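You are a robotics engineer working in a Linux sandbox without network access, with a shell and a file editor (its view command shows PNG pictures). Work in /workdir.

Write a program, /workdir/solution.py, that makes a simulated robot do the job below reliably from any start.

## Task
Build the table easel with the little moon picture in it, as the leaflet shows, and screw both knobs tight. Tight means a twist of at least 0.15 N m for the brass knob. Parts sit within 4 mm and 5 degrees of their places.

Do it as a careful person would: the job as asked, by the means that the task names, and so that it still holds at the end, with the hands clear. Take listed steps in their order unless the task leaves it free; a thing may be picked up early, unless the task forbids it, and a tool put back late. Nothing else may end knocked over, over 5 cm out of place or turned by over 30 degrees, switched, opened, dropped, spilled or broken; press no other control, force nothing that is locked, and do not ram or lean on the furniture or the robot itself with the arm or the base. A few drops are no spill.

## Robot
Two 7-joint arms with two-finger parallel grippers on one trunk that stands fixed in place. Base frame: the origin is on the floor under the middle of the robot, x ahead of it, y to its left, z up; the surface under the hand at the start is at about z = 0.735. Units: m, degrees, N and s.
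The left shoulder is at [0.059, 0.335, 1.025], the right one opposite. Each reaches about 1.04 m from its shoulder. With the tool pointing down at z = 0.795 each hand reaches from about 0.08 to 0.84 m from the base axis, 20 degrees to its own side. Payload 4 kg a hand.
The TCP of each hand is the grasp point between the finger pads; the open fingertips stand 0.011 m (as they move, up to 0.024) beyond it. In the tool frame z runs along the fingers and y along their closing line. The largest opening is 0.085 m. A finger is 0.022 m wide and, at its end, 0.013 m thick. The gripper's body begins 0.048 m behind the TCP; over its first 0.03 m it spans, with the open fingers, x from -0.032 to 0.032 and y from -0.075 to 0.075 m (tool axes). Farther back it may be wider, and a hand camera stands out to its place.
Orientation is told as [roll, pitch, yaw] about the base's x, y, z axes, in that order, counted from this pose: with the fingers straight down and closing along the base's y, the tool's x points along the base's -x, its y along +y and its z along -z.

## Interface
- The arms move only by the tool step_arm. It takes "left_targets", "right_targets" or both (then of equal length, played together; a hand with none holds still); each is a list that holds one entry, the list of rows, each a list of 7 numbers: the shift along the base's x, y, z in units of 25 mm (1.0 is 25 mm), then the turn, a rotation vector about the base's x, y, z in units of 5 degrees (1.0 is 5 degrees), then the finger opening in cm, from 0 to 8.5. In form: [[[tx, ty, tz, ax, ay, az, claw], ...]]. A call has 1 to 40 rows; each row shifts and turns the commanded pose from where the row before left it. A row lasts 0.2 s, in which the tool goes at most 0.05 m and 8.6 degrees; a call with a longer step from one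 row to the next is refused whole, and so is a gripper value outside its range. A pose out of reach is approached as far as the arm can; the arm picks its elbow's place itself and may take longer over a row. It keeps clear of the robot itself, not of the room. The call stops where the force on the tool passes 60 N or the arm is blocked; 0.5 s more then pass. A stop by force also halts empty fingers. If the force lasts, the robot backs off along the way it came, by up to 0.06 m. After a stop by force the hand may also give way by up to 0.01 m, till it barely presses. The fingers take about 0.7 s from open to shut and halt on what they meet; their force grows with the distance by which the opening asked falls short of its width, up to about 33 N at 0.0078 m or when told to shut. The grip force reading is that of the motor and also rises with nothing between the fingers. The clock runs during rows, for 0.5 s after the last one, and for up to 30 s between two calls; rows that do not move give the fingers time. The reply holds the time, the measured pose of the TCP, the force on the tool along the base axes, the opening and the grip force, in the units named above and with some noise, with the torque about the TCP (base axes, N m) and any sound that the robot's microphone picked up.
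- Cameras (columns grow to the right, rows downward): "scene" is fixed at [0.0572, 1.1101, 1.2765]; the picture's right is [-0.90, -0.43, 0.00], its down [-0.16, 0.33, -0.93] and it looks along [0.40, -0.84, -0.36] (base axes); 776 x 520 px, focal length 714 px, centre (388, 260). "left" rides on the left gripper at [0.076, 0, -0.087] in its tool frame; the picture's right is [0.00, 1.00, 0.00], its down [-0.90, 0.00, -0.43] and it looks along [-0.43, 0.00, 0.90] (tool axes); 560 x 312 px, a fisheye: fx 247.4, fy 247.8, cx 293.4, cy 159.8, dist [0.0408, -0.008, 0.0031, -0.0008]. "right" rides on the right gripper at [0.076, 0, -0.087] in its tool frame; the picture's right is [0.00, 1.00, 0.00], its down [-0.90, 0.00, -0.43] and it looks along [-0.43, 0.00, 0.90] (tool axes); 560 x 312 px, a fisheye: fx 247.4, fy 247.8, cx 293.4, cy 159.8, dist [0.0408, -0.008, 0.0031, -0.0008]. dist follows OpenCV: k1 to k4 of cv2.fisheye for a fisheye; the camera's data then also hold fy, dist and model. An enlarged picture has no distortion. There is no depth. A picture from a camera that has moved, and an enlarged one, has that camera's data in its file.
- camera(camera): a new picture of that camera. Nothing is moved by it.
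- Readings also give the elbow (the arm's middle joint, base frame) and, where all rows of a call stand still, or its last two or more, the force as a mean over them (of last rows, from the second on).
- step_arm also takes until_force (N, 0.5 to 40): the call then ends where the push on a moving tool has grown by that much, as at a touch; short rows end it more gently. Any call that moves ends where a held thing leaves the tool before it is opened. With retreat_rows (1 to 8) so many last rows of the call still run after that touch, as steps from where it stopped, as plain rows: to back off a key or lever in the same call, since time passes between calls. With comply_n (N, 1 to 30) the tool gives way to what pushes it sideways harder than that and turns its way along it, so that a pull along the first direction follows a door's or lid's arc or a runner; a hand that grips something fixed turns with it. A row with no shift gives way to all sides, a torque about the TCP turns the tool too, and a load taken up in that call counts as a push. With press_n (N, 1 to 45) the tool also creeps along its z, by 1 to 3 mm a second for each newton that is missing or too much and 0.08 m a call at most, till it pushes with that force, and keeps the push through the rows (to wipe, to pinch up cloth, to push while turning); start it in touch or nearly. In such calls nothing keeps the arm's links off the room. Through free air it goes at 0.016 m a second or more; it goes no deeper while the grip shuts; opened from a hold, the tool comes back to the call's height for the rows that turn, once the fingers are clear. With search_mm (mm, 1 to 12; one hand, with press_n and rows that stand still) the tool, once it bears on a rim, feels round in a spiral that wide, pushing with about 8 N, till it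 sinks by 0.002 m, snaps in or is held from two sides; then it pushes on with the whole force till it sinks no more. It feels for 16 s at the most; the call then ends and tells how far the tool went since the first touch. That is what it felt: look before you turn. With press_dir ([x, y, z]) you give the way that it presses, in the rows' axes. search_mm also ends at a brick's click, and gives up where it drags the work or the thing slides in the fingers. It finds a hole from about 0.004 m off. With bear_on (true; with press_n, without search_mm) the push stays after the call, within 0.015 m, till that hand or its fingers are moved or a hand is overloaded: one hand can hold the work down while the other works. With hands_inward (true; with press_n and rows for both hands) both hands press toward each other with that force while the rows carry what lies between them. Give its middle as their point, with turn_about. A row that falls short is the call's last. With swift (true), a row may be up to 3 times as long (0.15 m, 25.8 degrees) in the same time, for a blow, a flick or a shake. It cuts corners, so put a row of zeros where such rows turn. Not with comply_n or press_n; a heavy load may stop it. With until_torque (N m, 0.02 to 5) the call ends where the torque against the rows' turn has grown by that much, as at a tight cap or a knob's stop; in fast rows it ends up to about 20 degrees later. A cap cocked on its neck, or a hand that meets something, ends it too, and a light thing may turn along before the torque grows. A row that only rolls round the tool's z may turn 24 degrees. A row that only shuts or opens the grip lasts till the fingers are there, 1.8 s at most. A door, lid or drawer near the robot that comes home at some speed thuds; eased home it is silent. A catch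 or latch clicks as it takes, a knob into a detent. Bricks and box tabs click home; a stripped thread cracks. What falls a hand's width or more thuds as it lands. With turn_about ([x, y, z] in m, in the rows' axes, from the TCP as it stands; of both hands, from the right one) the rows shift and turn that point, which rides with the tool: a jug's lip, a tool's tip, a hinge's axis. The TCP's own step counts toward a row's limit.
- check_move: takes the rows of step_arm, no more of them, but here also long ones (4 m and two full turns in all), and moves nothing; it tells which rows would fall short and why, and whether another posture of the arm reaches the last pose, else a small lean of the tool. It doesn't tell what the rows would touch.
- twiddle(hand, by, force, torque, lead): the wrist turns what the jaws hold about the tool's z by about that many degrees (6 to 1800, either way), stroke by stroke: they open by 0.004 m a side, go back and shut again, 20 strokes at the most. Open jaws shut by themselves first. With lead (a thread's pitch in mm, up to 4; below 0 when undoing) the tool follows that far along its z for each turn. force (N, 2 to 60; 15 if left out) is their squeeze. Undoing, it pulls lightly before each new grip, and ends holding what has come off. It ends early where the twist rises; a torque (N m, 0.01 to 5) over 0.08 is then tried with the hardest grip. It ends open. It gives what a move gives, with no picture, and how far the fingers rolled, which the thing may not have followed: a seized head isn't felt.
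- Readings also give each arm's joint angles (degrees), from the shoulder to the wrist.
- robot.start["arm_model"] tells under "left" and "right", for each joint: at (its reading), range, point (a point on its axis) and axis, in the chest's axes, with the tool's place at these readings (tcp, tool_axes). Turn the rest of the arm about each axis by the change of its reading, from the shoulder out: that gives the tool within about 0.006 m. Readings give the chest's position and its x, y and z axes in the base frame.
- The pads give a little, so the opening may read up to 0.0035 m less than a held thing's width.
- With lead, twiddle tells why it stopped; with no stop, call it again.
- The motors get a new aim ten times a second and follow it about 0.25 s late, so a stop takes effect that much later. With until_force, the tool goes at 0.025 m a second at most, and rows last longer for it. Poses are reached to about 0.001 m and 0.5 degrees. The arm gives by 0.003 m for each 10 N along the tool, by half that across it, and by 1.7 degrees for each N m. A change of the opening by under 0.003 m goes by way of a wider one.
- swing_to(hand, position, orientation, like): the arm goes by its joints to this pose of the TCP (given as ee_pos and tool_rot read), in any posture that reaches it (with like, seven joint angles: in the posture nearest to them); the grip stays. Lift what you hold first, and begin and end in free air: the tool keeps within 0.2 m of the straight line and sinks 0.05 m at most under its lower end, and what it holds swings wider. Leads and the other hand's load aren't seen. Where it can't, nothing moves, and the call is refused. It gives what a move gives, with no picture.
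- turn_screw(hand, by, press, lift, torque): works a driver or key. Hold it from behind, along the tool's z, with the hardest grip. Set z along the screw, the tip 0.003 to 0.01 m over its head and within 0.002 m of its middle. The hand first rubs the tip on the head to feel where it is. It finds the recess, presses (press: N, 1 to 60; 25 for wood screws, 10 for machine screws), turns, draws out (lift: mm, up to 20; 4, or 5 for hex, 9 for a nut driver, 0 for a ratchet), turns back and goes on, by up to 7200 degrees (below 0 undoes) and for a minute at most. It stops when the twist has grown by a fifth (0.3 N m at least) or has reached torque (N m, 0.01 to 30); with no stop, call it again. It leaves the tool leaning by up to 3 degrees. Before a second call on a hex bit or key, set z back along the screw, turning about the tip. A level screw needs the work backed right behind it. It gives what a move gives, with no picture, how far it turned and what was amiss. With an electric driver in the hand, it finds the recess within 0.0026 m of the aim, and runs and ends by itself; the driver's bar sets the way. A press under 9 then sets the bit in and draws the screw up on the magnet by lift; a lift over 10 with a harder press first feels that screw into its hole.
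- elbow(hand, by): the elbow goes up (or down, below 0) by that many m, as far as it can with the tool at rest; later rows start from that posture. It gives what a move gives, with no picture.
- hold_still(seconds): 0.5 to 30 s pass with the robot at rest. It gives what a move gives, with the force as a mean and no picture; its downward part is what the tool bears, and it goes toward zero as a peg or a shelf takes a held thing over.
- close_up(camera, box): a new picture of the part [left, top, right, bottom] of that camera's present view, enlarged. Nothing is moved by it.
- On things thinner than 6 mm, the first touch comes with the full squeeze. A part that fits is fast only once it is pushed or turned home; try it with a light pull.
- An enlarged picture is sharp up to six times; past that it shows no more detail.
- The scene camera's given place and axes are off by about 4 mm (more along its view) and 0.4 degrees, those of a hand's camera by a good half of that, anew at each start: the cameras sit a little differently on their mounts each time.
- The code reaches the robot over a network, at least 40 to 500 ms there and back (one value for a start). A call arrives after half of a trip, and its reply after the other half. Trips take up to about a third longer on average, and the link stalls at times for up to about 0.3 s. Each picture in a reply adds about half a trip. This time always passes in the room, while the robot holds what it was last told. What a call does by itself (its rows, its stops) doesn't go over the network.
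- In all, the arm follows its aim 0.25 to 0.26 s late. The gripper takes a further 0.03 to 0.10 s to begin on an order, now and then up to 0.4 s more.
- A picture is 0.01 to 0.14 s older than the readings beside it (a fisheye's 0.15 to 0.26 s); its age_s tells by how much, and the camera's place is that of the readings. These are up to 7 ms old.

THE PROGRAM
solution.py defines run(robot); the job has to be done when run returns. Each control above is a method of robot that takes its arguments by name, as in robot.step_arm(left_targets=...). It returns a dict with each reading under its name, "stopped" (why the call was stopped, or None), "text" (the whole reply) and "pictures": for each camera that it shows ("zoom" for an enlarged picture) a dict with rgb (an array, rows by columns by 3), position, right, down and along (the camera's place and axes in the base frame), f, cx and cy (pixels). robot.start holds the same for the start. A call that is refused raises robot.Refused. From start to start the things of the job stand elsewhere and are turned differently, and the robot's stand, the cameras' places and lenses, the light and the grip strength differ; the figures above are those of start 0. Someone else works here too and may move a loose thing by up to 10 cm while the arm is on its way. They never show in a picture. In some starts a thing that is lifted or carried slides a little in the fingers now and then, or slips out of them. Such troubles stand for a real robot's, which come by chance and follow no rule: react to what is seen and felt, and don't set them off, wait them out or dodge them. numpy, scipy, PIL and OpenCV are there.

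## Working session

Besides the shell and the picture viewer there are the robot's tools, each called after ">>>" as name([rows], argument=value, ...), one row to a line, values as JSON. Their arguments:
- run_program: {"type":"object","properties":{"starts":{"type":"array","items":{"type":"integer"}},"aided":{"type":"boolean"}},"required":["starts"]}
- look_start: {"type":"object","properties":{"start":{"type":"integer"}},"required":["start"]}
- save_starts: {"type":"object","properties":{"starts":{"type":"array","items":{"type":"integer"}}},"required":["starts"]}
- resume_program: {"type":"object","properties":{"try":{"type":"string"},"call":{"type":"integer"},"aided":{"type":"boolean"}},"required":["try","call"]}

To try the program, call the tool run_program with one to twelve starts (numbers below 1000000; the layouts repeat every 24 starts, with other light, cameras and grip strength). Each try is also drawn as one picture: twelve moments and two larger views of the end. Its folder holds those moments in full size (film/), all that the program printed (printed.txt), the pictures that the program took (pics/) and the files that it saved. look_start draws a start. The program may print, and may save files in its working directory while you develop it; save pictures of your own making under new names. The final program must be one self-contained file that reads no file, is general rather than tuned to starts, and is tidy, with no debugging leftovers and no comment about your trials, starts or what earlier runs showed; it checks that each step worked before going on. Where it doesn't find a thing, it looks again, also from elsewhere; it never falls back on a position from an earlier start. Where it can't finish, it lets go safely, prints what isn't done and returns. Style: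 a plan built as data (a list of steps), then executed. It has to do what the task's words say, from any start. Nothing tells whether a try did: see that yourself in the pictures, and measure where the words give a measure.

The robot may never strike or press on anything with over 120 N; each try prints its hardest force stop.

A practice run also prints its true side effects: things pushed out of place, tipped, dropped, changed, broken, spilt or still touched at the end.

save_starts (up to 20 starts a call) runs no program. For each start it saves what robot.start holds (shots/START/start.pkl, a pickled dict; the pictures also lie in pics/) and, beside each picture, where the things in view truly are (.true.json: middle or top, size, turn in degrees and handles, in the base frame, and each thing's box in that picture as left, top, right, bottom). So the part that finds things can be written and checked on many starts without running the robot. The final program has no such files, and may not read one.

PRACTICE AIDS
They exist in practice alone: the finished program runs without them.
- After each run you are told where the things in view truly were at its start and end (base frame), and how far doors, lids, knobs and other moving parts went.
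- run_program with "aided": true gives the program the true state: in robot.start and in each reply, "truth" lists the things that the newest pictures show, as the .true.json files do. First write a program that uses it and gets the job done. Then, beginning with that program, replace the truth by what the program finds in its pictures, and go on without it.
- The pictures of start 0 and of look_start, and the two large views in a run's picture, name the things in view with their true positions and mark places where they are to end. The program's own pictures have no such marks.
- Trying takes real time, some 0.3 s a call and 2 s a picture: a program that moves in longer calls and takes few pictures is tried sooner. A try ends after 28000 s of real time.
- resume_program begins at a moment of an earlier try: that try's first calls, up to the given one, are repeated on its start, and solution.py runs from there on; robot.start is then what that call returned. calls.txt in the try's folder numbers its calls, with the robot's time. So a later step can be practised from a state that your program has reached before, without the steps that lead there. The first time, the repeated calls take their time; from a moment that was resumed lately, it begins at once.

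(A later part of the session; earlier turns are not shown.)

```bash
cd /workdir/dev; export OMP_NUM_THREADS=1; cat > c2.py <<'E'
from u4 import *
def normal(shape,pose,vs,scr,mounts,window):
    pivot=frame(apply(pose,shape.middle)); found=[]
    for view in vs:
        width=max(2.0,window*view.pixels_per_mm(apply(pose,shape.middle)))
        points,along,miss,weight=match(shape,pose,view,scr,width); camera=view.pose
        seen,across=apply(inverse(camera),points),along[:,::-1]*(-1,1)
        rate=view.focal/seen[:,2:]*np.c_[across,-(across*seen[:,:2]).sum(1)/seen[:,2]]
        push=rate@camera[:3,:3].T
        cols=[push,np.cross(points-pivot[:3,3],push)]+[-np.c_[rate,np.cross(seen,rate)]*(view.mount is m) for m in mounts]
        found.append((np.hstack(cols),miss,weight/(1+(miss/max(.3*width,.5))**2)))
    A,b,w=map(np.concatenate,zip(*found))
    H=(A.T*w)@A; g=(A.T*w)@b
    H[:6,:6]+=np.diag(np.r_[np.array([20,20,.05])*MM,np.radians([.02,.02,15])]**-2.)
    K=H[6:,:6]@np.linalg.inv(H[:6,:6])
    return H[6:,6:]-K@H[:6,6:], g[6:]-K@g[:6], w.sum()
BC=(BASE.boxes.corners().reshape(-1,3).max(0)+BASE.boxes.corners().reshape(-1,3).min(0))/2
def run(r):
    D=views(r); F=records(r,'fits'); T=dict(records(r,'truth')); P=poses(r)
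    last={d['arm']:d['mount'] for n,d in sorted(D.items())}; M={k:v.copy() for k,v in last.items()}; mounts=[M['left'],M['right']]
    groups=[]; cal=[n for n in sorted(D) if 'calibrate' in P[n][1]][-6:]
    first=[f for f in F if f['name']=='picture holder' and f['n']>cal[-1]][0]
    groups.append([BASE,first['parts'][0][1],[mkview(D[n],M[D[n]['arm']]) for n in cal],Boxes(),cal])
    for f in F:
        ns=[v[0] for v in f['views']]
        if f['name']=='base' and f['ok'] and len(ns)==3 and 'line_up' in P[f['n']][1]:
            d=D[ns[0]]; w=state(r,ns[0],D,P); base=w.one(BASE); base.pose=f['pose']
            groups.append([w.whole(base),f['pose'],[mkview(D[n],M[D[n]['arm']]) for n in ns],w.screens(base),ns])
    def report():
        e=[]
        for G in groups:
            G[1]=fit(G[0],BASE.laid(G[1])[1],G[2],G[3],NUDGED,windows=FINE)
            t=[x for n in G[4] for x in T.get(n,[]) if x['name']=='easel base']
            if t: e.append(np.r_[(apply(G[1],BC)-t[-1]['centre'])[:2]*1e3,support(G[0],G[1],G[2],G[3])[1]])
        e=np.array(e); return 'mean %s rms %s share %.3f'%(e[:,:2].mean(0).round(1),np.sqrt((e[:,:2]**2).mean(0)).round(1),e[:,2].mean())
    sc=np.r_[[1e3]*3,[57.3]*3]
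    print(r,len(groups),'before',(mounts[0]*sc).round(2),(mounts[1]*sc).round(2),report())
    for it in range(4):
        H=np.diag(np.tile(MOUNT_SPREAD,2)**-2.); g=-H@np.concatenate(mounts)
        for G in groups:
            h,gg,_=normal(G[0],G[1],G[2],G[3],mounts,1.5); H=H+h; g=g+gg
        st=np.linalg.solve(H,g); mounts[0]+=st[:6]; mounts[1]+=st[6:]; s=report()
    print(' '*len(r),'   after ',(mounts[0]*sc).round(2),(mounts[1]*sc).round(2),s,flush=True)
for r in sys.argv[1:]: run(r)
E
(python3 c2.py 028_start28 028_start24 028_start25 028_start26 028_start29 028_start30 > /tmp/a.txt 2>&1 &  python3 c2.py 028_start32 028_start36 028_start37 028_start41 028_start43 028_start51 > /tmp/b.txt 2>&1; wait; cat /tmp/a.txt /tmp/b.txt)
```

```text
028_start28 6 before [-0.84 -1.14  1.12 -0.15 -0.1  -0.07] [-1.36 -2.07  6.5   0.29  0.12  0.03] mean [ 0.4 -0.9] rms [0.5 0.9] share 0.626
               after  [-1.02 -0.04  1.25  0.11 -0.11  0.04] [-1.09 -1.43  7.33  0.52 -0.01  0.12] mean [ 0.7 -0.5] rms [0.7 0.6] share 0.664
028_start24 8 before [ 0.28  0.67 -0.56  0.09  0.23 -0.25] [-0.98 -2.04 -1.64 -0.23 -0.11 -0.26] mean [ 0.9 -0.1] rms [0.9 0.2] share 0.730
               after  [ 0.86  0.71 -0.44  0.13  0.13 -0.31] [-1.48 -2.38 -2.03 -0.3  -0.   -0.22] mean [ 0.8 -0.1] rms [0.9 0.3] share 0.747
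028_start25 8 before [ 0.34  0.81 -3.96  0.28 -0.    0.15] [ 0.7  -1.54 -1.57 -0.05 -0.16  0.02] mean [ 0.5 -0.9] rms [0.7 1. ] share 0.700
               after  [ 0.41  1.32 -4.33  0.35 -0.02  0.07] [ 0.52 -2.12 -1.62 -0.21 -0.11 -0.07] mean [ 0.5 -1. ] rms [0.7 1. ] share 0.739
028_start26 8 before [ 0.27 -0.35 -0.79 -0.11 -0.09 -0.11] [-2.24  1.94 -4.    0.19 -0.22  0.04] mean [ 0.2 -0.5] rms [0.6 0.6] share 0.734
               after  [ 0.07 -0.27 -0.51 -0.09 -0.04 -0.16] [-2.41  1.98 -3.87  0.18 -0.15  0.09] mean [ 0.2 -0.5] rms [0.6 0.6] share 0.760
028_start29 8 before [ 0.41  1.92  1.17 -0.12 -0.19 -0.13] [ 0.76 -0.14 -2.37  0.09 -0.09  0.12] mean [-0.2 -0.6] rms [0.4 0.7] share 0.722
               after  [-0.21  2.15  0.89 -0.03 -0.03 -0.16] [ 0.31 -0.58 -2.84 -0.   -0.02  0.04] mean [-0.  -0.7] rms [0.3 0.9] share 0.742
028_start30 9 before [ 1.69 -0.6  -4.03 -0.09  0.21 -0.  ] [ 1.   -0.58 -2.76  0.09 -0.08  0.12] mean [ 0.2 -0.2] rms [0.5 0.3] share 0.771
               after  [ 1.68 -0.72 -4.09 -0.09  0.21 -0.02] [ 0.82 -0.84 -2.61  0.06 -0.03  0.13] mean [ 0.2 -0.2] rms [0.5 0.3] share 0.777
028_start32 7 before [1.35 1.29 0.85 0.22 0.02 0.28] [-2.62 -1.06 -0.95  0.25  0.1   0.18] mean [-0.4  1. ] rms [0.6 1.1] share 0.699
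               after  [ 1.88  1.    0.77  0.14 -0.05  0.09] [-2.53 -0.91 -1.01  0.28  0.14 -0.01] mean [-0.5  1. ] rms [0.6 1.1] share 0.714
028_start36 8 before [-1.32 -1.73  1.07 -0.01  0.13 -0.03] [-0.2  -1.84 -0.68  0.17  0.12 -0.14] mean [-0.5  0.3] rms [0.6 0.8] share 0.738
               after  [-1.04 -1.84  0.83 -0.04  0.06  0.04] [ 0.25 -1.83 -0.45  0.16  0.05 -0.19] mean [-0.5  0.4] rms [0.6 0.9] share 0.750
028_start37 8 before [ 0.32 -1.17  1.3  -0.34 -0.13 -0.14] [ 0.02  0.78 -6.23 -0.13 -0.    0.05] mean [-0.2  0.3] rms [0.3 0.4] share 0.801
               after  [ 0.02 -1.13  1.06 -0.31 -0.07 -0.15] [ 0.17  0.81 -6.65 -0.14 -0.03  0.03] mean [-0.1  0.3] rms [0.3 0.4] share 0.807
028_start41 7 before [ 1.25  0.68  0.24 -0.09 -0.08  0.2 ] [-0.11 -0.08  1.8  -0.07  0.1  -0.22] mean [0.1 0.7] rms [0.3 0.8] share 0.746
               after  [ 1.97  0.32  0.38 -0.15 -0.24  0.18] [-0.08  0.12  2.   -0.    0.09 -0.21] mean [0.1 0.6] rms [0.3 0.7] share 0.756
028_start43 2 before [ 2.51  2.18 -3.33 -0.07  0.03  0.02] [-2.72  1.86  1.99 -0.07  0.1  -0.26] mean [0.2 0.5] rms [0.2 0.5] share 0.797
               after  [ 1.78  2.08 -3.05 -0.07  0.17  0.18] [-2.2   1.85  2.22 -0.07 -0.05 -0.18] mean [0.2 0.7] rms [0.2 0.7] share 0.809
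028_start51 8 before [-3.55 -0.31  1.4   0.04  0.01 -0.13] [ 0.68 -2.43 -0.55 -0.04 -0.07  0.08] mean [ 0.1 -0.3] rms [0.7 0.4] share 0.713
               after  [-3.92 -0.11  1.38  0.14  0.06 -0.01] [ 0.75 -2.49 -0.81 -0.05 -0.13  0.24] mean [ 0.3 -0.3] rms [0.6 0.4] share 0.736
```

```bash
cd /workdir; cat > dev/catch.py <<'E'
import re,glob,sys
for f in sorted(glob.glob('/workdir/runs/%s*/trace.txt'%sys.argv[1])):
    cur=None; out=[]
    for l in open(f):
        m=re.search(r'MOVE (\S+)',l)
        if m and l.rstrip().endswith('mount'): cur=[m[1],'']; out.append(cur)
        elif m: cur=None
        if cur is None: continue
        if 'push_home/feel' in l or 'start_thread/feel' in l: cur[1]+='T' if 'STOP' in l else '.'
        if 'ease_in/press' in l or ('search_mm' in l): cur[1]+='w'
        if 'probe/feel' in l: cur[1]+='p' if 'STOP' in l else 'o'
        if 'TROUBLE' in l: cur[1]+='!'
    print(f.split('/')[-2],' '.join('%s[%s]'%(a[:4],b) for a,b in out))
E
python3 dev/catch.py 02[5-8]; python3 dev/catch.py 009
```

```text
025_start27 mast[...] mast[...] ledg[...] pict[!] pict[!] pict[!] pict[!] pict[!] pict[!] pict[..] top[...] knob[T!!!!!!!!]
025_start28 mast[.Tw] mast[!] mast[.Tw..] ledg[.Tw..........] pict[..] top[...] knob[!!]
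025_start31 mast[...] mast[...] ledg[.Tw..] pict[!] pict[!] pict[!] pict[!] pict[!] pict[!] pict[!] pict[!]
025_start35 mast[...] mast[...!!!!!!!!]
026_start24 mast[.Tw] mast[.Tw] ledg[.Tw.Tw...]
026_start25 mast[.Tw] mast[!] mast[.Tw] ledg[...] pict[.Tw] top[...] knob[T!!!!!]
026_start26 mast[...] mast[.Tw] ledg[...] pict[.Tw!!!!]
026_start29 mast[!] mast[!!!!]
026_start30 mast[!] mast[...] mast[...] ledg[...] pict[.Tw] top[...] knob[T!!!!!]
026_start32 mast[...] mast[.Tw] ledg[...] pict[.Tw] top[...] knob[!] knob[!] knob[!] knob[!] knob[!]
026_start36 mast[...] mast[.Tw] ledg[...] pict[.Tw] top[...] knob[!] knob[T!!!!!]
026_start37 mast[...] mast[...] ledg[!] ledg[!] ledg[...] pict[.Tw] top[...] knob[T!!!!!]
026_start39 mast[...] mast[.T.] ledg[...] pict[.Tw] top[!] top[...] knob[T] knob[T]
026_start41 mast[.Tw] mast[...] ledg[T.!!!!!]
026_start43 mast[!!] mast[.Tw] mast[...] ledg[.Tw.Tw.TwTw!] ledg[!!] ledg[!!]
026_start51 mast[.Tw] mast[.Tw] ledg[...] pict[.Tw] top[...] knob[T!] knob[TwTwTw!] knob[TwTwTw!] knob[TwTwTw!] knob[TwTwTw!]
027_start30 
028_start24 mast[.Tw] mast[!] mast[.Tw] ledg[...] pict[..] top[!] top[...] knob[!] knob[T] knob[T]
028_start25 mast[!] mast[...] mast[..Tw] ledg[!] ledg[...] pict[.T] top[...] knob[T] knob[T]
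028_start26 mast[...] mast[...] ledg[.Tw.] pict[..] top[...] knob[T] knob[T]
028_start28 mast[.Tw] mast[!] mast[...] ledg[!] ledg[.Twww.Twww.Twww!!]
028_start29 mast[...] mast[...] ledg[...!] pict[..] top[...] knob[T] knob[T]
028_start30 mast[...] mast[.Tw] ledg[...] pict[..] top[...] knob[!] knob[T] knob[T]
028_start32 mast[.Tw] mast[!] mast[...] ledg[...] pict[..] top[...] knob[!] knob[!] knob[T!!!!!!]
028_start36 mast[.Tw] mast[...] ledg[...] pict[..] top[...] knob[T] knob[T]
028_start37 mast[...] mast[...] ledg[.Twww.] pict[..] top[...] knob[T] knob[T]
028_start41 mast[!] mast[!] mast[!] mast[.Tw] mast[.Tw] ledg[.Tw.] pict[!] pict[..] top[...] knob[!!]
028_start43 mast[.Tw] mast[!!]
028_start51 mast[...] mast[...] ledg[!] ledg[...] pict[..] top[...] knob[T] knob[T]
```

```bash
cd /workdir; python3 - <<'E'
import sys; sys.path.insert(0,'dev')
from sub import sub
s=open('src/70_mounting.py').read()
a=s.index('    def ease_in(self):'); b=s.index('    def push_home(self):')
s=s[:a]+'''    def rock(self, sunk):
        """Move the part round in small rings under a light push, for as long as that makes it sink."""
        for radius in (1.2, 1.8, 1.2, 1.8):
            height, axes = self.height, frame(axes=self.move.target[:3, :3])
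            ring = [apply(axes @ spin(Z, angle), radius * MM * X) for angle in range(0, 361, 45)]
            self.press([shift(*offset) @ self.arm.aim for offset in ring] + [self.arm.aim], 3)
            if not sunk < self.height < height - MM:
                break

    def ease_in(self):
        """Feel round for the way in where the part has caught on a rim; True if it then sank.

        Only a mast is held firmly enough for the robot's own search; the others are set down anew a little aside.
        """
        work, arm, caught, sunk = self.work, self.arm, self.arm.aim, max(self.height - 0.012, 0.003)
        if self.part.shape is MAST:
            self.press([arm.aim], 10, rest=2, search_mm=3)
            if self.height < sunk:
                work.drive(arm, glide(arm.aim, frame(arm.aim[:3, 3], caught[:3, :3]), angle=1.5))
            return self.height < sunk
        self.rock(sunk)
        for x, y in PROBES:
            if self.height > sunk:
                up, aside = (self.move.target[:3, :3] @ offset * MM for offset in ((0, 0, 2.5), (x, y, 2.5)))
                work.drive(arm, glide(arm.aim, shift(*up) @ caught) + [shift(*aside) @ caught], rest=2)
                work.feel(arm, self.tool_over(max(self.height - 0.008, 0.002)), 2.5, 0.0006)
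                self.rock(sunk)
        return self.height < sunk

'''+s[b:]
s=s.replace("THREAD = 0.005\n","THREAD = 0.005\nPROBES = ((0, 1.6), (0, -1.6), (1.6, 0.6), (-1.6, 0.6), (0, 3.2), (0, -3.2))\n")
open('src/70_mounting.py','w').write(s)
E
grep -n "==\|!!" runs/028_start32/trace.txt | cut -c1-160 | tail -22; tail -12 runs/028_start32/trace.txt; cat dev/why.py | head -40
```

```text
217:== 4 put in the second mast call 143 cpu29
283:== 5 slide the ledge down the masts call 187 cpu35
341:== 6 stand the picture on the ledge call 226 cpu38
398:== 7 put the top bar on the studs call 264 cpu40
453:== 8 put the first knob on its stud call 300 cpu42
474:!! TROUBLE the knob slipped out of the fingers mount/pick_up/pick_up/drive/order
484:== 8 put the first knob on its stud call 317 cpu43
520:!! TROUBLE the knob has slid in the fingers mount/carry_out/line_up/measure/measure_grip
530:== 8 put the first knob on its stud call 345 cpu47
594:== 9 screw the first knob tight call 387 cpu51
686:== 10 put the second knob on its stud call 464 cpu52
693:!! TROUBLE there is no way to move the knob mount/next_move
703:== 10 put the second knob on its stud call 470 cpu53
710:!! TROUBLE there is no way to move the knob mount/next_move
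720:== 10 put the second knob on its stud call 476 cpu54
727:!! TROUBLE there is no way to move the knob mount/next_move
737:== 10 put the second knob on its stud call 482 cpu55
744:!! TROUBLE there is no way to move the knob mount/next_move
754:== 10 put the second knob on its stud call 488 cpu56
761:!! TROUBLE there is no way to move the knob mount/next_move
771:== 10 put the second knob on its stud call 494 cpu57
778:!! TROUBLE there is no way to move the knob mount/next_move
      base (515.4 -35.9 735.2 | 0.1 -0.0 87.1)  
      picture (527.4 -36.6 799.1 | -10.5 -0.0 87.1) placed 
      picture holder (727.0 222.9 735.0 | 0.0 -0.0 -117.7)  
      ledge (514.7 -35.9 784.5 | -9.9 -0.0 87.1) placed 
      top bar (493.2 -34.9 899.5 | -10.5 -0.0 87.1) placed 
      mast (519.2 -86.2 750.2 | 0.0 -10.5 -2.9) placed 
      mast (524.2 13.7 750.2 | 0.0 -10.5 -2.9) placed 
      knob (462.9 309.2 748.0 | 179.9 1.2 36.4)  
      knob (488.1 -84.7 917.3 | -10.5 -0.0 87.1) placed 
501 t930.4 swing_to {'hand': 'left', 'position': [0.448, 0.331, 1.069], 'orientation': [8.991, 19.821, -177.562], 'like': [0.0, 5.0, 5.0, 100.0, -10.0, 55.0, 10.0]}  L n0 p[448.0, 331.1, 1068.8] r[9.0, 19.8, -177.6] F[-0.9, 0.0, 0.2] T[-0.02, -0.01, -0.03] w85.1   <clear_hands/attempt/park>
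502 t935.7 swing_to {'hand': 'right', 'position': [0.448, -0.331, 1.069], 'orientation': [-8.991, 19.821, 177.562], 'like': [0.0, 5.0, 5.0, 100.0, -10.0, 55.0, 10.0]}  R n0 p[448.1, -331.0, 1068.1] r[-8.9, 19.8, 177.8] F[-0.4, 0.1, 0.2] T[0.01, 0.0, -0.01] w84.7   <clear_hands/attempt/park>
END t 935.7 calls 502 cpu 57.898699856
from rl import *
import collections
def ftool(p):
    sw,tw=swing_twist(p); return '(%d,%d,%d lean%d az%d tw%d)'%(*p[:3,3]*1e3,np.degrees(np.linalg.norm(sw)),heading(p[:3,2]),tw)
def why_follow(arm,joints,path):
    for k,g in enumerate(path):
        tr=arm.follow(joints,[g])
        if tr is None: return 'row %d/%d %s j=%s'%(k,len(path),'slack' if arm.slack(g)<0 else 'joint',joints.round().astype(int))
        joints=tr[0]
def blocker(work,arm,part,grip,poses):
    h=hand_boxes(min(OPEN,grip.width+.008))+finger_boxes(grip.width)
    things=[('room',work.room),('arm',work.other(arm).boxes())]+[(p.shape.name,p.boxes()) for p in work.parts if not p.rides(part)]
    return '+'.join(n for n,b in things if min(h.at(p).gap(b) for p in poses)<=.0004)
def explain(work,part,grips,tgts,way,rise,n=4):
      for arm in work.arms:
        ob=work.obstacles(arm,part); load=work.load(part); C=collections.Counter(); shown=0
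        for gi,grip in enumerate(grips):
          for t in tgts:
            picks,puts=picking(part.pose,grip,rise),placing(t,grip,way)
            if max(map(arm.strain,picks))>99: C['pick '+('reach' if min(map(arm.slack,picks))<.004 else 'strain')]+=1; continue
            if not room_to_open(arm,grip,picks,ob): C['pick '+blocker(work,arm,part,grip,picks)]+=1; continue
            if hand_boxes(grip.width+.008).at(grip.pose).gap(load)<=0: C['self']+=1; continue
            if max(map(arm.strain,puts))>99: C['put '+('reach' if min(map(arm.slack,puts))<.004 else 'strain')]+=1; continue
            if not room_to_open(arm,grip,puts,ob): C['put '+blocker(work,arm,part,grip,puts)]+=1; continue
            C['static ok']+=1
            if shown<n:
                shown+=1; f=route(arm,arm.pose,arm.joints,picks[0],hand_boxes(OPEN),ob+load.at(part.pose))
                if not f: print('   ',gi,'no route to pick',ftool(picks[0]),hand_boxes(OPEN).at(picks[0]).gap(ob),[why_follow(arm,arm.joints,glide(arm.pose,picks[0],lw)) for lw in(0,1)]); continue
                j=arm.follow(f[1],picks[1:]); j=j[-1] if j else f[1]
                g=route(arm,picks[-1],j,puts[0],hand_boxes(grip.width)+load.at(inverse(grip.pose)),ob)
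                print('   ',gi,'pick j',j.round(),ftool(puts[0]),'carry',g and g[1].round(), '' if g else [why_follow(arm,j,glide(picks[-1],puts[0],lw)) for lw in(0,1)], g and why_follow(arm,g[1],[p for a,b in zip(puts,puts[1:]) for p in glide(a,b)]))
        print(arm.name,arm.joints.round(),dict(C))
def explain_mount(work,fitting,part):
    print('base',work.one(BASE).pose[:2,3],heading(work.one(BASE).pose[:3,0]),part.shape.name,part.pose[:2,3])
    for place in fitting.places:
        if not any(place is p.place for p in work.parts): explain(work,part,MOUNTING_GRIPS[part.shape],targets(fitting,work.one(BASE).pose,place),fitting.way,fitting.rise*Z)
```

```bash
cd /workdir; sed -n 453,545p runs/028_start32/trace.txt | grep -v close_up | sed -E "s/step_arm +//; s/, / /g" | cut -c1-190 | grep -v "^      [bplmt]"; sed -n 686,702p runs/028_start32/trace.txt | cut -c1-200; cd dev; python3 - <<'E'
from rl import *
for n,t in records('028_start32','truth'):
    k=[(x['centre'],x['tilt']) for x in t if 'knob' in x['name']]
    if n>300 and n<360 or n>463 and n<470: print(n,k)
print([(x['name'],x['centre'],x['size']) for x in t if 'easel' not in x['name']])
E
```

```text
== 8 put the first knob on its stud call 300 cpu42
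301 t507.1 L n8 p[451.4 329.7 1068.7] r[9.3 19.4 -177.6] F[-0.5 1.2 -0.4] T[-0.02 0.02 -0.01] w85.2   <mount/review/park/travel/drive>
302 t510.9 R n13 p[448.7 -331.5 1069.9] r[-9.2 20.0 177.3] F[0.3 0.1 -0.2] T[0.01 0.01 0.0] w61.4   <mount/review/park/travel/drive>
303 t512.0 R n1 p[448.3 -331.3 1069.6] r[-9.2 19.9 177.3] F[-0.1 -0.2 -0.8] T[0.01 -0.01 -0.01] w85.3   <mount/review/park/set_claw/drive>
   MOVE knob left grip (0.0 0.0 25.2 | -180.0 0.0 -120.0) from (462.0 310.5 735.0 | 0.0 -0.0 115.9) to (487.6 -88.5 917.3 | -9.2 5.2 120.9) mount
306 t514.1 L n5 p[432.7 309.1 909.0] r[-0.2 1.9 179.6] F[0.4 0.1 0.3] T[0.02 -0.02 -0.01] w85.2   <pick_up/pick_up/aim/travel/drive>
   refit knob 0.96 (462.1 310.9 735.0 | 0.0 -0.0 116.1) moved (0.4 -0.3 -0.0 | 0.0 -0.0 0.2) [0.94]
308 t515.6 L n4 p[460.6 310.4 820.6] r[-0.1 0.1 176.2] F[-1.0 -0.1 1.1] T[0.02 -0.02 0.03] w85.2   <pick_up/pick_up/go/travel/drive>
   refit knob 0.95 (462.2 310.6 735.0 | 0.0 -0.0 116.1) moved (-0.3 0.1 0.0 | -0.0 0.0 0.0) [0.95]
310 t517.3 L n1 p[460.5 310.4 820.7] r[-0.1 0.2 176.2] F[0.3 -0.2 0.5] T[-0.01 -0.01 0.01] w44.0   <mount/pick_up/pick_up/set_claw/drive>
311 t518.5 L n3 p[460.8 310.8 796.6] r[-0.1 0.2 176.2] F[1.1 -0.6 -0.4] T[0.04 0.01 0.02] w44.0   <mount/pick_up/pick_up/settle/drive>
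312 t519.5 L n2 p[461.9 311.3 796.2] r[-0.1 0.2 176.2] F[-0.1 0.3 -0.7] T[0.01 0.02 0.01] w44.0   <mount/pick_up/pick_up/settle/drive>
313 t520.4 L n2 p[461.7 311.3 795.3] r[-0.1 0.2 176.2] F[0.0 0.4 0.2] T[-0.01 -0.01 -0.01] w44.0   <mount/pick_up/pick_up/settle/drive>
314 t522.6 {'until_force': 6}  L n8 p[460.4 310.4 759.7] r[-0.1 0.2 176.2] F[-1.1 0.4 -0.5] T[0.0 0.01 0.05] w44.0   <mount/pick_up/pick_up/feel/drive>
315 t524.1 L n1 p[460.3 310.3 759.8] r[-0.1 0.2 176.2] F[-0.1 -0.6 -0.1] T[-0.01 0.01 -0.02] w25.4   <mount/pick_up/pick_up/set_claw/drive>
316 t526.0 L n4 p[461.0 311.5 801.0] r[-0.1 0.0 176.2] F[0.4 0.9 -0.8] T[0.02 -0.01 0.02] w0.0 STOP[row 4 (left hand): the held thing left the tool]  <action/mount/pick_up/pick_up/drive>
317 t527.2 L n1 p[461.0 311.5 801.0] r[-0.1 0.0 176.2] F[0.3 -0.1 0.0] T[0.02 0.0 0.01] w33.9   <pick_up/drive/set_claw/drive>
!! TROUBLE the knob slipped out of the fingers mount/pick_up/pick_up/drive/order
      knob (462.2 310.6 735.0 | 0.0 -0.0 116.1)  lost
      knob (670.9 107.2 735.0 | -0.0 0.0 -3.4)  
== 8 put the first knob on its stud call 317 cpu43
318 t530.6 L n14 p[447.9 331.0 1068.3] r[9.0 19.9 -177.4] F[-0.9 0.2 -0.1] T[0.0 0.02 0.0] w33.9   <mount/review/park/travel/drive>
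319 t532.0 L n1 p[447.9 331.0 1068.4] r[8.9 19.9 -177.4] F[-0.3 0.4 0.6] T[0.0 -0.03 0.02] w84.8   <mount/review/park/set_claw/drive>
   anyhow knob [320 321] ('(461.4 307.9 728.7 | 4.3 1.5 119.8)' 0 np.False_ [0.94 0.0]) cpu1
322 t535.4 L n5 p[429.3 327.2 912.2] r[6.4 4.0 -179.3] F[-0.7 -0.2 0.4] T[-0.02 -0.04 -0.01] w84.8   <find_fallen/look_around/aim/travel/drive>
324 t544.3 L n40 p[348.2 430.7 934.2] r[-28.2 56.4 102.5] F[-0.7 0.1 -0.3] T[0.03 -0.02 0.03] w84.8   <find_fallen/look_around/aim/travel/drive>
325 t545.7 L n4 p[347.8 431.9 869.8] r[-28.3 56.5 102.8] F[0.5 -0.3 0.3] T[0.01 0.01 -0.04] w84.8   <find_fallen/look_around/aim/travel/drive>
326 t547.4 elbow {'hand': 'left' 'by': 0.4}  L n0 p[347.7 432.1 869.8] r[-28.2 56.4 102.8] F[0.2 0.3 0.2] T[0.0 0.01 0.0] w84.8   <review/find_fallen/look_around/aim/travel>
327 t548.6 L n3 p[348.6 431.3 806.8] r[-28.3 56.5 102.8] F[-0.6 0.6 0.4] T[-0.03 0.01 -0.02] w84.8   <find_fallen/look_around/aim/travel/drive>
329 t550.2 L n2 p[349.2 429.7 805.8] r[-28.2 56.4 102.9] F[-0.2 -0.6 0.6] T[-0.01 0.0 -0.04] w84.8   <find_fallen/look_around/aim/travel/drive>
   anyhow knob [323 328 330] ('(462.9 309.2 748.0 | 179.9 1.2 36.4)' 2 np.False_ [0.87 0.88 0.91]) cpu1
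331 t560.0 L n40 p[436.7 338.4 1043.1] r[21.3 12.0 -145.7] F[0.3 -0.1 0.2] T[-0.02 0.02 0.0] w84.8   <mount/review/park/travel/drive>
332 t561.6 L n5 p[445.5 331.2 1070.4] r[9.1 20.0 -177.5] F[0.2 1.3 0.3] T[-0.01 -0.01 -0.02] w84.8   <mount/review/park/travel/drive>
   MOVE knob left grip (0.0 0.0 25.2 | 180.0 0.0 60.0) from (670.9 107.2 735.0 | -0.0 0.0 -3.4) to (487.6 -88.5 917.3 | 0.0 -10.6 1.3) mount
333 t564.8 L n10 p[639.1 85.7 908.0] r[6.3 3.4 -119.3] F[0.5 -0.2 -0.1] T[-0.03 -0.01 0.02] w84.8   <pick_up/pick_up/aim/travel/drive>
   refit knob 0.97 (670.6 107.0 735.0 | 0.0 0.0 -3.7) moved (-0.3 -0.2 0.0 | 0.0 0.0 -0.3) [0.96]
335 t566.9 L n7 p[671.9 106.7 818.9] r[-0.1 -0.1 -123.6] F[-0.6 -0.4 0.2] T[0.01 -0.01 0.01] w84.8   <pick_up/pick_up/go/travel/drive>
   refit knob 0.96 (670.3 106.8 735.0 | 0.0 0.0 -3.7) moved (-0.2 -0.2 0.0 | 0.0 0.0 0.0) [0.94]
337 t568.2 L n1 p[671.8 106.8 818.8] r[-0.1 -0.1 -123.6] F[0.1 -0.1 -0.2] T[0.03 0.01 -0.01] w43.9   <mount/pick_up/pick_up/set_claw/drive>
338 t569.4 L n3 p[669.9 106.5 795.5] r[-0.2 -0.1 -123.6] F[0.4 -0.5 0.2] T[0.02 -0.03 -0.03] w43.9   <mount/pick_up/pick_up/settle/drive>
339 t571.5 {'until_force': 6}  L n8 p[669.8 106.6 760.2] r[-0.2 -0.1 -123.6] F[0.4 0.1 -0.3] T[0.02 0.02 0.0] w43.9   <mount/pick_up/pick_up/feel/drive>
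340 t573.0 L n1 p[669.8 106.6 760.3] r[-0.2 -0.1 -123.6] F[0.2 -0.1 -0.1] T[-0.01 0.01 -0.01] w25.0   <mount/pick_up/pick_up/set_claw/drive>
341 t574.4 L n4 p[670.1 107.1 800.3] r[-0.1 -0.1 -123.6] F[0.2 -0.1 0.1] T[0.0 0.0 0.02] w25.0   <action/mount/pick_up/pick_up/drive>
342 t578.2 L n16 p[473.4 -90.1 988.0] r[9.2 5.3 -118.2] F[-0.1 -0.2 -0.1] T[-0.01 -0.02 0.01] w25.0   <mount/carry_out/go/travel/drive>
343 t581.6 R n12 p[426.4 -218.6 996.7] r[-46.5 -36.5 131.4] F[0.7 0.2 0.6] T[-0.01 -0.03 -0.04] w85.3   <line_up/watch/aim/travel/drive>
   refit base 0.82 (511.5 -38.1 735.1 | 0.1 -0.0 91.2) moved (-0.2 -0.0 0.0 | 0.0 -0.0 -0.1) [0.78 0.64]
   refit knob 0.94 (477.2 -87.8 967.8 | -17.3 -0.1 -0.3) moved (-0.1 1.9 5.0 | -17.6 10.5 -1.7) [0.9]
!! TROUBLE the knob has slid in the fingers mount/carry_out/line_up/measure/measure_grip
      knob (462.9 309.2 748.0 | 179.9 1.2 36.4)  
      knob (477.2 -87.8 967.8 | -17.3 -0.1 -0.3)  
== 8 put the first knob on its stud call 345 cpu47
346 t585.0 R n12 p[448.3 -330.4 1069.4] r[-8.9 19.9 177.5] F[0.1 0.4 -0.6] T[0.02 -0.01 0.03] w85.3   <mount/review/park/travel/drive>
348 t590.4 L n16 p[670.7 133.5 766.1] r[0.7 20.5 -123.5] F[0.0 -0.7 -1.1] T[0.02 0.04 0.03] w25.0   <put_back/set_down/go/travel/drive>
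   refit knob 0.96 (674.5 141.3 748.5 | -5.4 3.5 -4.0) moved (-0.5 -0.1 0.7 | -5.4 3.7 -0.3) [0.94]
350 t591.6 L n2 p[671.0 131.4 764.2] r[1.2 27.0 -123.3] F[0.2 -0.1 -0.9] T[-0.01 0.0 -0.01] w25.0   <review/put_back/set_down/travel/drive>
351 t592.6 {'until_force': 3}  L n2 p[670.9 131.5 763.1] r[1.2 27.0 -123.3] F[0.1 -0.1 0.2] T[-0.03 -0.03 0.03] w25.0 STOP[row 2 (left hand): touch]  <review/put_back/set_down/feel/drive>
352 t593.3 L n1 p[670.9 131.4 763.1] r[1.2 27.0 -123.3] F[-0.1 0.0 -0.5] T[0.02 0.01 0.02] w25.0   <put_back/set_down/release/open_and_leave/drive>
353 t594.3 L n1 p[670.8 131.5 763.0] r[1.1 27.0 -123.3] F[-0.4 -0.2 -0.6] T[-0.01 0.01 0.01] w43.9   <set_down/release/open_and_leave/set_claw/drive>
354 t596.1 L n6 p[655.7 108.5 816.0] r[1.2 27.0 -123.3] F[0.3 -0.4 -0.2] T[0.01 -0.01 -0.01] w43.9   <put_back/set_down/release/open_and_leave/drive>
355 t599.2 L n11 p[447.9 331.6 1069.4] r[8.8 20.0 -177.4] F[0.0 1.4 0.6] T[-0.01 0.01 0.0] w43.9   <mount/review/park/travel/drive>
356 t600.4 L n1 p[448.1 331.4 1069.2] r[8.8 20.0 -177.5] F[-0.7 0.7 0.5] T[-0.01 0.0 -0.02] w85.2   <mount/review/park/set_claw/drive>
   MOVE knob left grip (0.0 0.0 25.2 | 180.0 0.0 -30.0) from (675.9 140.0 735.0 | 0.0 0.0 -3.7) to (487.7 -88.8 917.3 | 0.0 -10.6 1.2) mount
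357 t603.3 L n9 p[642.5 145.0 910.5] r[-4.9 2.8 149.4] F[0.0 0.0 -0.5] T[0.01 0.0 0.0] w85.2   <pick_up/pick_up/aim/travel/drive>
== 10 put the second knob on its stud call 464 cpu52
465 t812.6 step_arm   R n8 p[444.7, -330.3, 1066.5] r[-9.2, 19.4, 177.1] F[0.5, 0.0, 0.1] T[-0.01, 0.0, 0.01] w44.8   <mount/review/park/travel/drive>
466 t813.8 step_arm   R n1 p[444.7, -330.2, 1066.5] r[-9.2, 19.4, 177.1] F[-0.2, 0.1, -0.2] T[-0.01, -0.02, 0.0] w84.7   <mount/review/park/set_claw/drive>
467 t813.8 close_up {'camera': 'left', 'box': [143, 0, 443, 200]}    <attempt/action/mount/review/_pic/picture>
468 t813.8 close_up {'camera': 'right', 'box': [143, 0, 443, 200]}    <attempt/action/mount/review/_pic/picture>
469 t819.0 elbow {'hand': 'left', 'by': -0.07}  L n0 p[447.5, 328.9, 1068.4] r[9.1, 19.8, -177.5] F[0.1, -0.2, 0.3] T[0.02, -0.04, -0.01] w85.1   <attempt/action/mount/next_move/lower_elbow>
470 t822.8 elbow {'hand': 'right', 'by': -0.07}  R n0 p[444.8, -330.1, 1066.6] r[-9.2, 19.4, 177.1] F[-0.4, 0.2, 0.6] T[0.01, -0.02, 0.01] w84.7   <attempt/action/mount/next_move/lower_elbow>
!! TROUBLE there is no way to move the knob mount/next_move
      base (515.4 -35.9 735.2 | 0.1 -0.0 87.1)  
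      picture (527.4 -36.6 799.1 | -10.5 -0.0 87.1) placed 
      picture holder (727.0 222.9 735.0 | 0.0 -0.0 -117.7)  
      ledge (514.7 -35.9 784.5 | -9.9 -0.0 87.1) placed 
      top bar (493.2 -34.9 899.5 | -10.5 -0.0 87.1) placed 
      mast (519.2 -86.2 750.2 | 0.0 -10.5 -2.9) placed 
      mast (524.2 13.7 750.2 | 0.0 -10.5 -2.9) placed 
      knob (462.9 309.2 748.0 | 179.9 1.2 36.4)  
      knob (488.1 -84.7 917.3 | -10.5 -0.0 87.1) placed 
304 [([0.463, 0.31, 0.744], 0), ([0.672, 0.106, 0.744], 0)]
305 [([0.463, 0.31, 0.744], 0), ([0.672, 0.106, 0.744], 0)]
307 [([0.463, 0.31, 0.744], 0), ([0.672, 0.106, 0.744], 0)]
309 [([0.463, 0.31, 0.744], 0), ([0.672, 0.106, 0.744], 0)]
320 [([0.463, 0.308, 0.744], 0), ([0.672, 0.106, 0.744], 0)]
321 [([0.463, 0.308, 0.744], 0), ([0.672, 0.106, 0.744], 0)]
323 [([0.463, 0.308, 0.744], 0), ([0.672, 0.106, 0.744], 0)]
328 [([0.463, 0.308, 0.744], 0), ([0.672, 0.106, 0.744], 0)]
330 [([0.463, 0.308, 0.744], 0), ([0.672, 0.106, 0.744], 0)]
334 [([0.463, 0.308, 0.744], 0), ([0.672, 0.106, 0.744], 0)]
336 [([0.463, 0.308, 0.744], 0), ([0.672, 0.106, 0.744], 0)]
344 [([0.463, 0.308, 0.744], 0), ([0.477, -0.09, 0.972], 11)]
345 [([0.463, 0.308, 0.744], 0), ([0.477, -0.09, 0.972], 11)]
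347 [([0.463, 0.308, 0.744], 0), ([0.477, -0.089, 0.971], 11)]
349 [([0.463, 0.308, 0.744], 0), ([0.674, 0.139, 0.751], 21)]
358 [([0.463, 0.308, 0.744], 0), ([0.678, 0.141, 0.744], 0)]
464 [([0.463, 0.308, 0.744], 0), ([0.487, -0.085, 0.926], 10)]
467 [([0.463, 0.308, 0.744], 0), ([0.487, -0.085, 0.926], 10)]
468 [([0.463, 0.308, 0.744], 0), ([0.487, -0.085, 0.926], 10)]
[('little moon picture', [0.518, -0.038, 0.853], [0.15, 0.015, 0.11]), ('brass knob', [0.463, 0.308, 0.744], [0.026, 0.026, 0.018]), ('brass knob', [0.487, -0.085, 0.926], [0.026, 0.026, 0.018]), ('sealed gold glitter bottle', [0.48, 0.41, 0.793], [0.035, 0.035, 0.116]), ('sealed silver metallic bottle', [0.57, 0.42, 0.786], [0.035, 0.035, 0.102]), ('caddy handle', [0.57, 0.49, 0.791], [0.036, 0.036, 0.112]), ('sealed base coat jar', [0.49, 0.49, 0.772], [0.056, 0.056, 0.074]), ('wide chip brush', [0.647, 0.451, 0.751], [0.051, 0.009, 0.168]), ('leaflet', [0.729, -0.179, 0.868], [0.42, 0.193, 0.265]), ('narrow chip brush', [0.715, 0.451, 0.751], [0.026, 0.009, 0.168]), ('brush rest', [0.695, 0.461, 0.743], [0.107, 0.16, 0.016])]
```

```bash
cd /workdir/dev; export OMP_NUM_THREADS=1; cat > k1.py <<'E'
from u4 import *
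cases=[]; ims=[]
for r in sorted(os.listdir('/workdir/runs')):
    if not os.path.exists(f'/workdir/runs/{r}/truth.pkl') or r<'025': continue
    D=views(r); P=poses(r); F=records(r,'fits'); T=dict(records(r,'truth')); ns=sorted(D)
    for n in ns:
        d=D[n]
        if d['arm'] not in P[n][0]: continue
        arm,wd=P[n][0][d['arm']]
        if not 0.02<wd<0.028 or not ('line_up' in P[n][1] or 'set_down' in P[n][1]): continue
        t=[x for x in T.get(n,[]) if 'knob' in x['name'] and np.linalg.norm(x['centre']-arm[:3,3])<0.04]
        if not t: continue
        t=t[0]; k=min((j for j,p in enumerate(d['parts']) if p[0]=='knob'),key=lambda j:distance(d['parts'][j][1],arm))
        others=[D[m] for m in ns if abs(m-n)<=8 and m!=n and 'line_up' in P[m][1] and D[m]['arm']!=d['arm'] and m in T and any(np.linalg.norm(np.subtract(x['centre'],t['centre']))<0.002 for x in T[m] if 'knob' in x['name'])]
        cases.append(dict(r=r,n=n,arm=arm,wd=wd,t=t,D=[d]+others,k=k))
pickle.dump(cases,open('/tmp/knob_cases.pkl','wb')); print(len(cases))
E
python3 k1.py; cat > k2.py <<'E'
from u4 import *
C=pickle.load(open('/tmp/knob_cases.pkl','rb')); g=MOUNTING_GRIPS[KNOB][0]; ims=[]
for c in C:
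    vs=[mkview(d) for d in c['D']]; arm=c['arm']; t=c['t']; nom=arm@inverse(g.pose)
    scr=Boxes.join(SH[a].inner.at(p) for j,(a,p) in enumerate(c['D'][0]['parts']) if j!=c['k'])
    off=(apply(inverse(arm),np.array(t['centre']))-apply(inverse(g.pose),KNOB.middle))*1e3; dt=t['tilt']-tilt_between(nom[:3,2],Z)
    p=fit(KNOB,nom,vs[:1],scr,(2,.4,.5,.02,.02,.02),arm,FINE); o=(apply(inverse(arm),apply(p,KNOB.middle))-apply(inverse(g.pose),KNOB.middle))*1e3
    q=best_fit(KNOB,[arm@n@inverse(g.pose) for n in SMALL_SLIPS],vs[:1],scr,.8,spread=IN_HAND,pivot=arm,windows=MEDIUM)
    s='' if q is None else fmt(inverse(arm)@q@frame(KNOB.middle)@spin(X,180))+'%.2f'%support(KNOB,q,vs[:1],scr,.8)[1]
    print(c['r'][:3],c['r'][9:],c['n'],'true',off.round(0),'%d'%dt,'| fix',o.round(1),[round(float(support(KNOB,p,[v],scr,.8)[1]),2) for v in vs],s)
    if len(ims)<24 and (np.abs(off).max()>2.5 or abs(dt)>4 or c['n']==345):
        for v in vs[:2]:
            u=v.project(apply(nom,KNOB.middle)).astype(int); h=int(28*v.pixels_per_mm(nom[:3,3])); im=cv2.copyMakeBorder(overlay(v,[(KNOB,p)],1,scr),h,h,h,h,0)[u[1]:u[1]+2*h,u[0]:u[0]+2*h]; im=cv2.resize(im,(260,260)); cv2.putText(im,c['r'][9:]+' %d'%v.n,(5,15),0,.5,(0,255,0)); ims.append(im)
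sheet(ims,6)
E
python3 k2.py
```

```text
45
028 24 382 true [ 2. -1. -0.] 0 | fix [ 0.2 -0.4 -0.1] [0.92, 0.59] (0.1 -0.5 16.6 | -0.2 3.3 -180.0)0.92
028 24 386 true [ 1. -0. -1.] 0 | fix [-0.   0.1 -0.4] [0.94, 0.64, 0.93] (0.1 0.1 15.6 | -0.0 -0.4 180.0)0.94
028 24 499 true [0. 0. 1.] 0 | fix [-1.2  0.3  0.4] [0.96, 0.1] (-1.2 0.3 17.0 | -0.3 3.1 180.0)0.95
028 24 505 true [0. 0. 0.] 0 | fix [-1.3  0.4  0.4] [0.92, 0.36, 0.53] (2.9 0.2 13.6 | 0.9 20.7 179.9)0.90
028 25 356 true [ 0. -0.  0.] 0 | fix [-0.3  0.6  0.1] [0.95, 0.77] (-0.4 0.5 16.7 | 0.2 2.3 -180.0)0.94
028 25 361 true [0. 0. 0.] 0 | fix [-0.5  0.2 -0.3] [0.95, 0.82, 0.78] (-0.5 0.2 15.8 | 0.3 -0.6 180.0)0.96
028 25 469 true [ 6. -0. -0.] -20 | fix [-2.3 -0.3 -0.9] [0.53] (3.9 -0.1 16.8 | -0.6 -16.0 179.9)0.98
028 25 499 true [ 0. -0. -0.] 0 | fix [ 0.6  0.8 -0.1] [0.99, 0.8] (0.6 0.8 16.2 | 0.2 0.3 -180.0)0.99
028 25 504 true [ 0. -1. -0.] 0 | fix [ 0.7  0.6 -0.2] [0.98, 0.79] (0.7 0.6 16.0 | 0.4 -0.2 180.0)0.98
028 26 342 true [1. 0. 2.] 0 | fix [ 1.  -0.3  0.8] [0.96, 0.74] (6.3 -0.4 13.0 | 0.0 26.0 180.0)0.95
028 26 348 true [0. 1. 2.] 0 | fix [ 0.4 -0.1  1.2] [0.97, 0.8, 0.8] (0.2 -0.1 17.6 | -0.1 -1.3 -180.0)0.98
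028 26 456 true [ 1. -1.  1.] 0 | fix [ 1.  -1.   0.3] [0.94, 0.25] (1.0 -1.0 16.6 | 0.5 -0.1 180.0)0.95
028 26 462 true [ 1. -0.  1.] 0 | fix [ 1.  -0.2 -0.1] [0.96, 0.17, 0.72] (1.1 -0.2 16.1 | 0.3 0.5 180.0)0.97
028 29 363 true [0. 0. 1.] 0 | fix [-0.3  0.1  0.6] [0.88, 0.84] (-0.1 0.1 16.9 | -0.2 3.6 -180.0)0.88
028 29 366 true [-0.  0.  1.] 0 | fix [ 0.1 -0.2  0.5] [0.96, 0.8, 0.44] (0.2 -0.2 16.8 | -0.4 1.7 -180.0)0.97
028 29 477 true [-0.  0.  0.] 0 | fix [-0.2  0.1  0.6] [0.92, 0.81] (-0.2 0.1 16.9 | 0.1 0.0 -180.0)0.93
028 29 481 true [1. 0. 1.] 0 | fix [-0.3  0.9  0.4] [0.92, 0.73, 0.72] (-0.1 0.9 16.9 | 0.0 3.0 -180.0)0.92
028 30 325 true [ 2. -1. -1.] 0 | fix [ 1.2 -0.2 -1.2] [0.91, 0.86] (1.4 -0.2 14.8 | -0.2 -0.4 -180.0)0.92
028 30 328 true [ 3. -0. -1.] 0 | fix [ 1.2 -0.4 -1. ] [0.92, 0.79, 0.58] (1.4 -0.3 15.0 | 0.3 -0.9 179.9)0.92
028 30 335 true [ 2.  0. -1.] 0 | fix [ 0.7 -0.3 -0.7] [0.94] (0.7 -0.2 15.5 | -0.2 -0.3 -180.0)0.95
028 30 355 true [1. 0. 0.] 0 | fix [-0.1 -0.3 -0.1] [0.95, 0.68] (-0.0 -0.3 16.0 | -0.1 0.1 -180.0)0.96
028 30 358 true [ 1.  0. -0.] 0 | fix [-0.5 -0.1 -0.5] [0.94, 0.87, 0.91] (0.9 -0.1 15.0 | 0.0 2.9 -180.0)0.92
028 30 465 true [5. 0. 2.] -20 | fix [1.2 0.4 0.5] [0.48] (2.8 0.4 19.8 | 0.0 -10.4 -180.0)0.95
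028 30 488 true [-1.  0.  1.] 0 | fix [-0.6 -0.1  1. ] [0.94, 0.74] (-0.6 -0.1 17.4 | 0.0 0.3 -180.0)0.94
028 30 491 true [-1. -0.  1.] 0 | fix [-0.8 -0.1  0. ] [0.98, 0.85, 0.85] (-0.8 -0.1 16.7 | 0.1 3.2 -180.0)0.99
028 32 345 true [0. 1. 0.] 0 | fix [-0.  -1.3  0.1] [0.96, 0.85] (-0.1 -1.2 16.9 | -0.7 3.6 180.0)0.96
028 32 349 true [ 1. -0.  0.] 0 | fix [ 0.1 -1.4 -0.1] [0.93] (5.6 -1.1 11.9 | -0.2 21.4 179.9)0.91
028 32 369 true [ 1. -0.  1.] 0 | fix [-0.1 -1.1 -0.5] [0.97, 0.8] (5.3 -1.2 11.7 | 0.2 26.1 179.9)0.95
028 32 373 true [ 1. -0.  0.] 0 | fix [-0.2 -0.8 -0.9] [0.97, 0.89, 0.18] (-0.1 -0.8 15.7 | 0.0 4.3 -180.0)0.94
028 36 287 true [ 4. -0.  2.] -19 | fix [2.1 0.1 0.7] [0.63] (3.3 0.2 19.4 | 0.0 -13.1 180.0)0.96
028 36 309 true [1. 0. 0.] 0 | fix [ 0.9 -0.6 -0. ] [0.98, 0.84] (0.9 -0.6 16.3 | 0.1 0.8 180.0)0.97
028 36 312 true [1. 0. 0.] 0 | fix [ 0.8 -0.8 -0.1] [0.98, 0.77, 0.82] (0.8 -0.7 16.2 | -0.1 0.8 180.0)0.98
028 36 420 true [ 3. -0.  2.] -20 | fix [ 4.5 -1.1 -2.7] [0.76] (1.4 -0.7 21.0 | 0.2 -5.6 -180.0)0.92
028 36 443 true [-1. -1. -0.] 0 | fix [-1.5 -0.  -0.9] [0.99, 0.81] (-1.3 -0.0 15.2 | 0.2 0.8 180.0)0.99
028 36 447 true [-1.  0. -0.] 0 | fix [-1.5  0.  -1.1] [0.98, 0.79, 0.81] (-1.4 0.0 15.1 | 0.3 0.9 180.0)0.99
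028 37 304 true [ 0.  0. -1.] 0 | fix [-0.6  0.2 -1.1] [0.97, 0.85] (-0.5 0.2 15.0 | -0.4 -0.2 180.0)0.97
028 37 307 true [ 0.  0. -1.] 0 | fix [-0.7  0.3 -1.1] [0.99, 0.76, 0.83] (-0.6 0.3 15.0 | -0.4 0.0 180.0)0.99
028 37 412 true [ 2. -0.  1.] 0 | fix [ 0.7 -0.4  0.1] [0.96, 0.59] (0.8 -0.4 16.3 | 0.5 0.8 -180.0)0.96
028 37 415 true [ 2. -1.  1.] 0 | fix [0.6 0.1 0.2] [0.97, 0.47, 0.83] (0.7 0.1 16.5 | 0.5 0.9 -180.0)0.96
028 41 385 true [ 0. -0.  0.] 0 | fix [-0.6 -0.3  0.8] [0.93, 0.47] (-0.7 -0.2 17.8 | 0.1 4.5 -180.0)0.92
028 41 389 true [ 0. -0.  1.] 0 | fix [-0.1 -0.3  0.6] [0.97, 0.64, 0.78] (5.0 -0.3 12.7 | 0.3 25.8 179.9)0.96
028 51 270 true [ 0. -1.  0.] 0 | fix [-0.7 -0.1 -0.2] [0.98, 0.22] (-0.4 0.0 16.1 | -0.9 3.3 180.0)0.97
028 51 273 true [-0.  0.  1.] 0 | fix [-0.7 -0.  -0.4] [0.98, 0.8, 0.62] (-0.2 0.1 15.6 | -0.4 1.6 -180.0)0.97
028 51 382 true [ 0. -1.  0.] 0 | fix [-0.5  0.1 -0.1] [0.97, 0.21] (-0.4 0.1 16.4 | -0.2 3.0 180.0)0.98
028 51 385 true [ 0. -0.  0.] 0 | fix [-0.5 -0.3 -0.7] [0.99, 0.23, 0.75] (-0.3 -0.2 15.8 | 0.1 3.6 180.0)0.99
```

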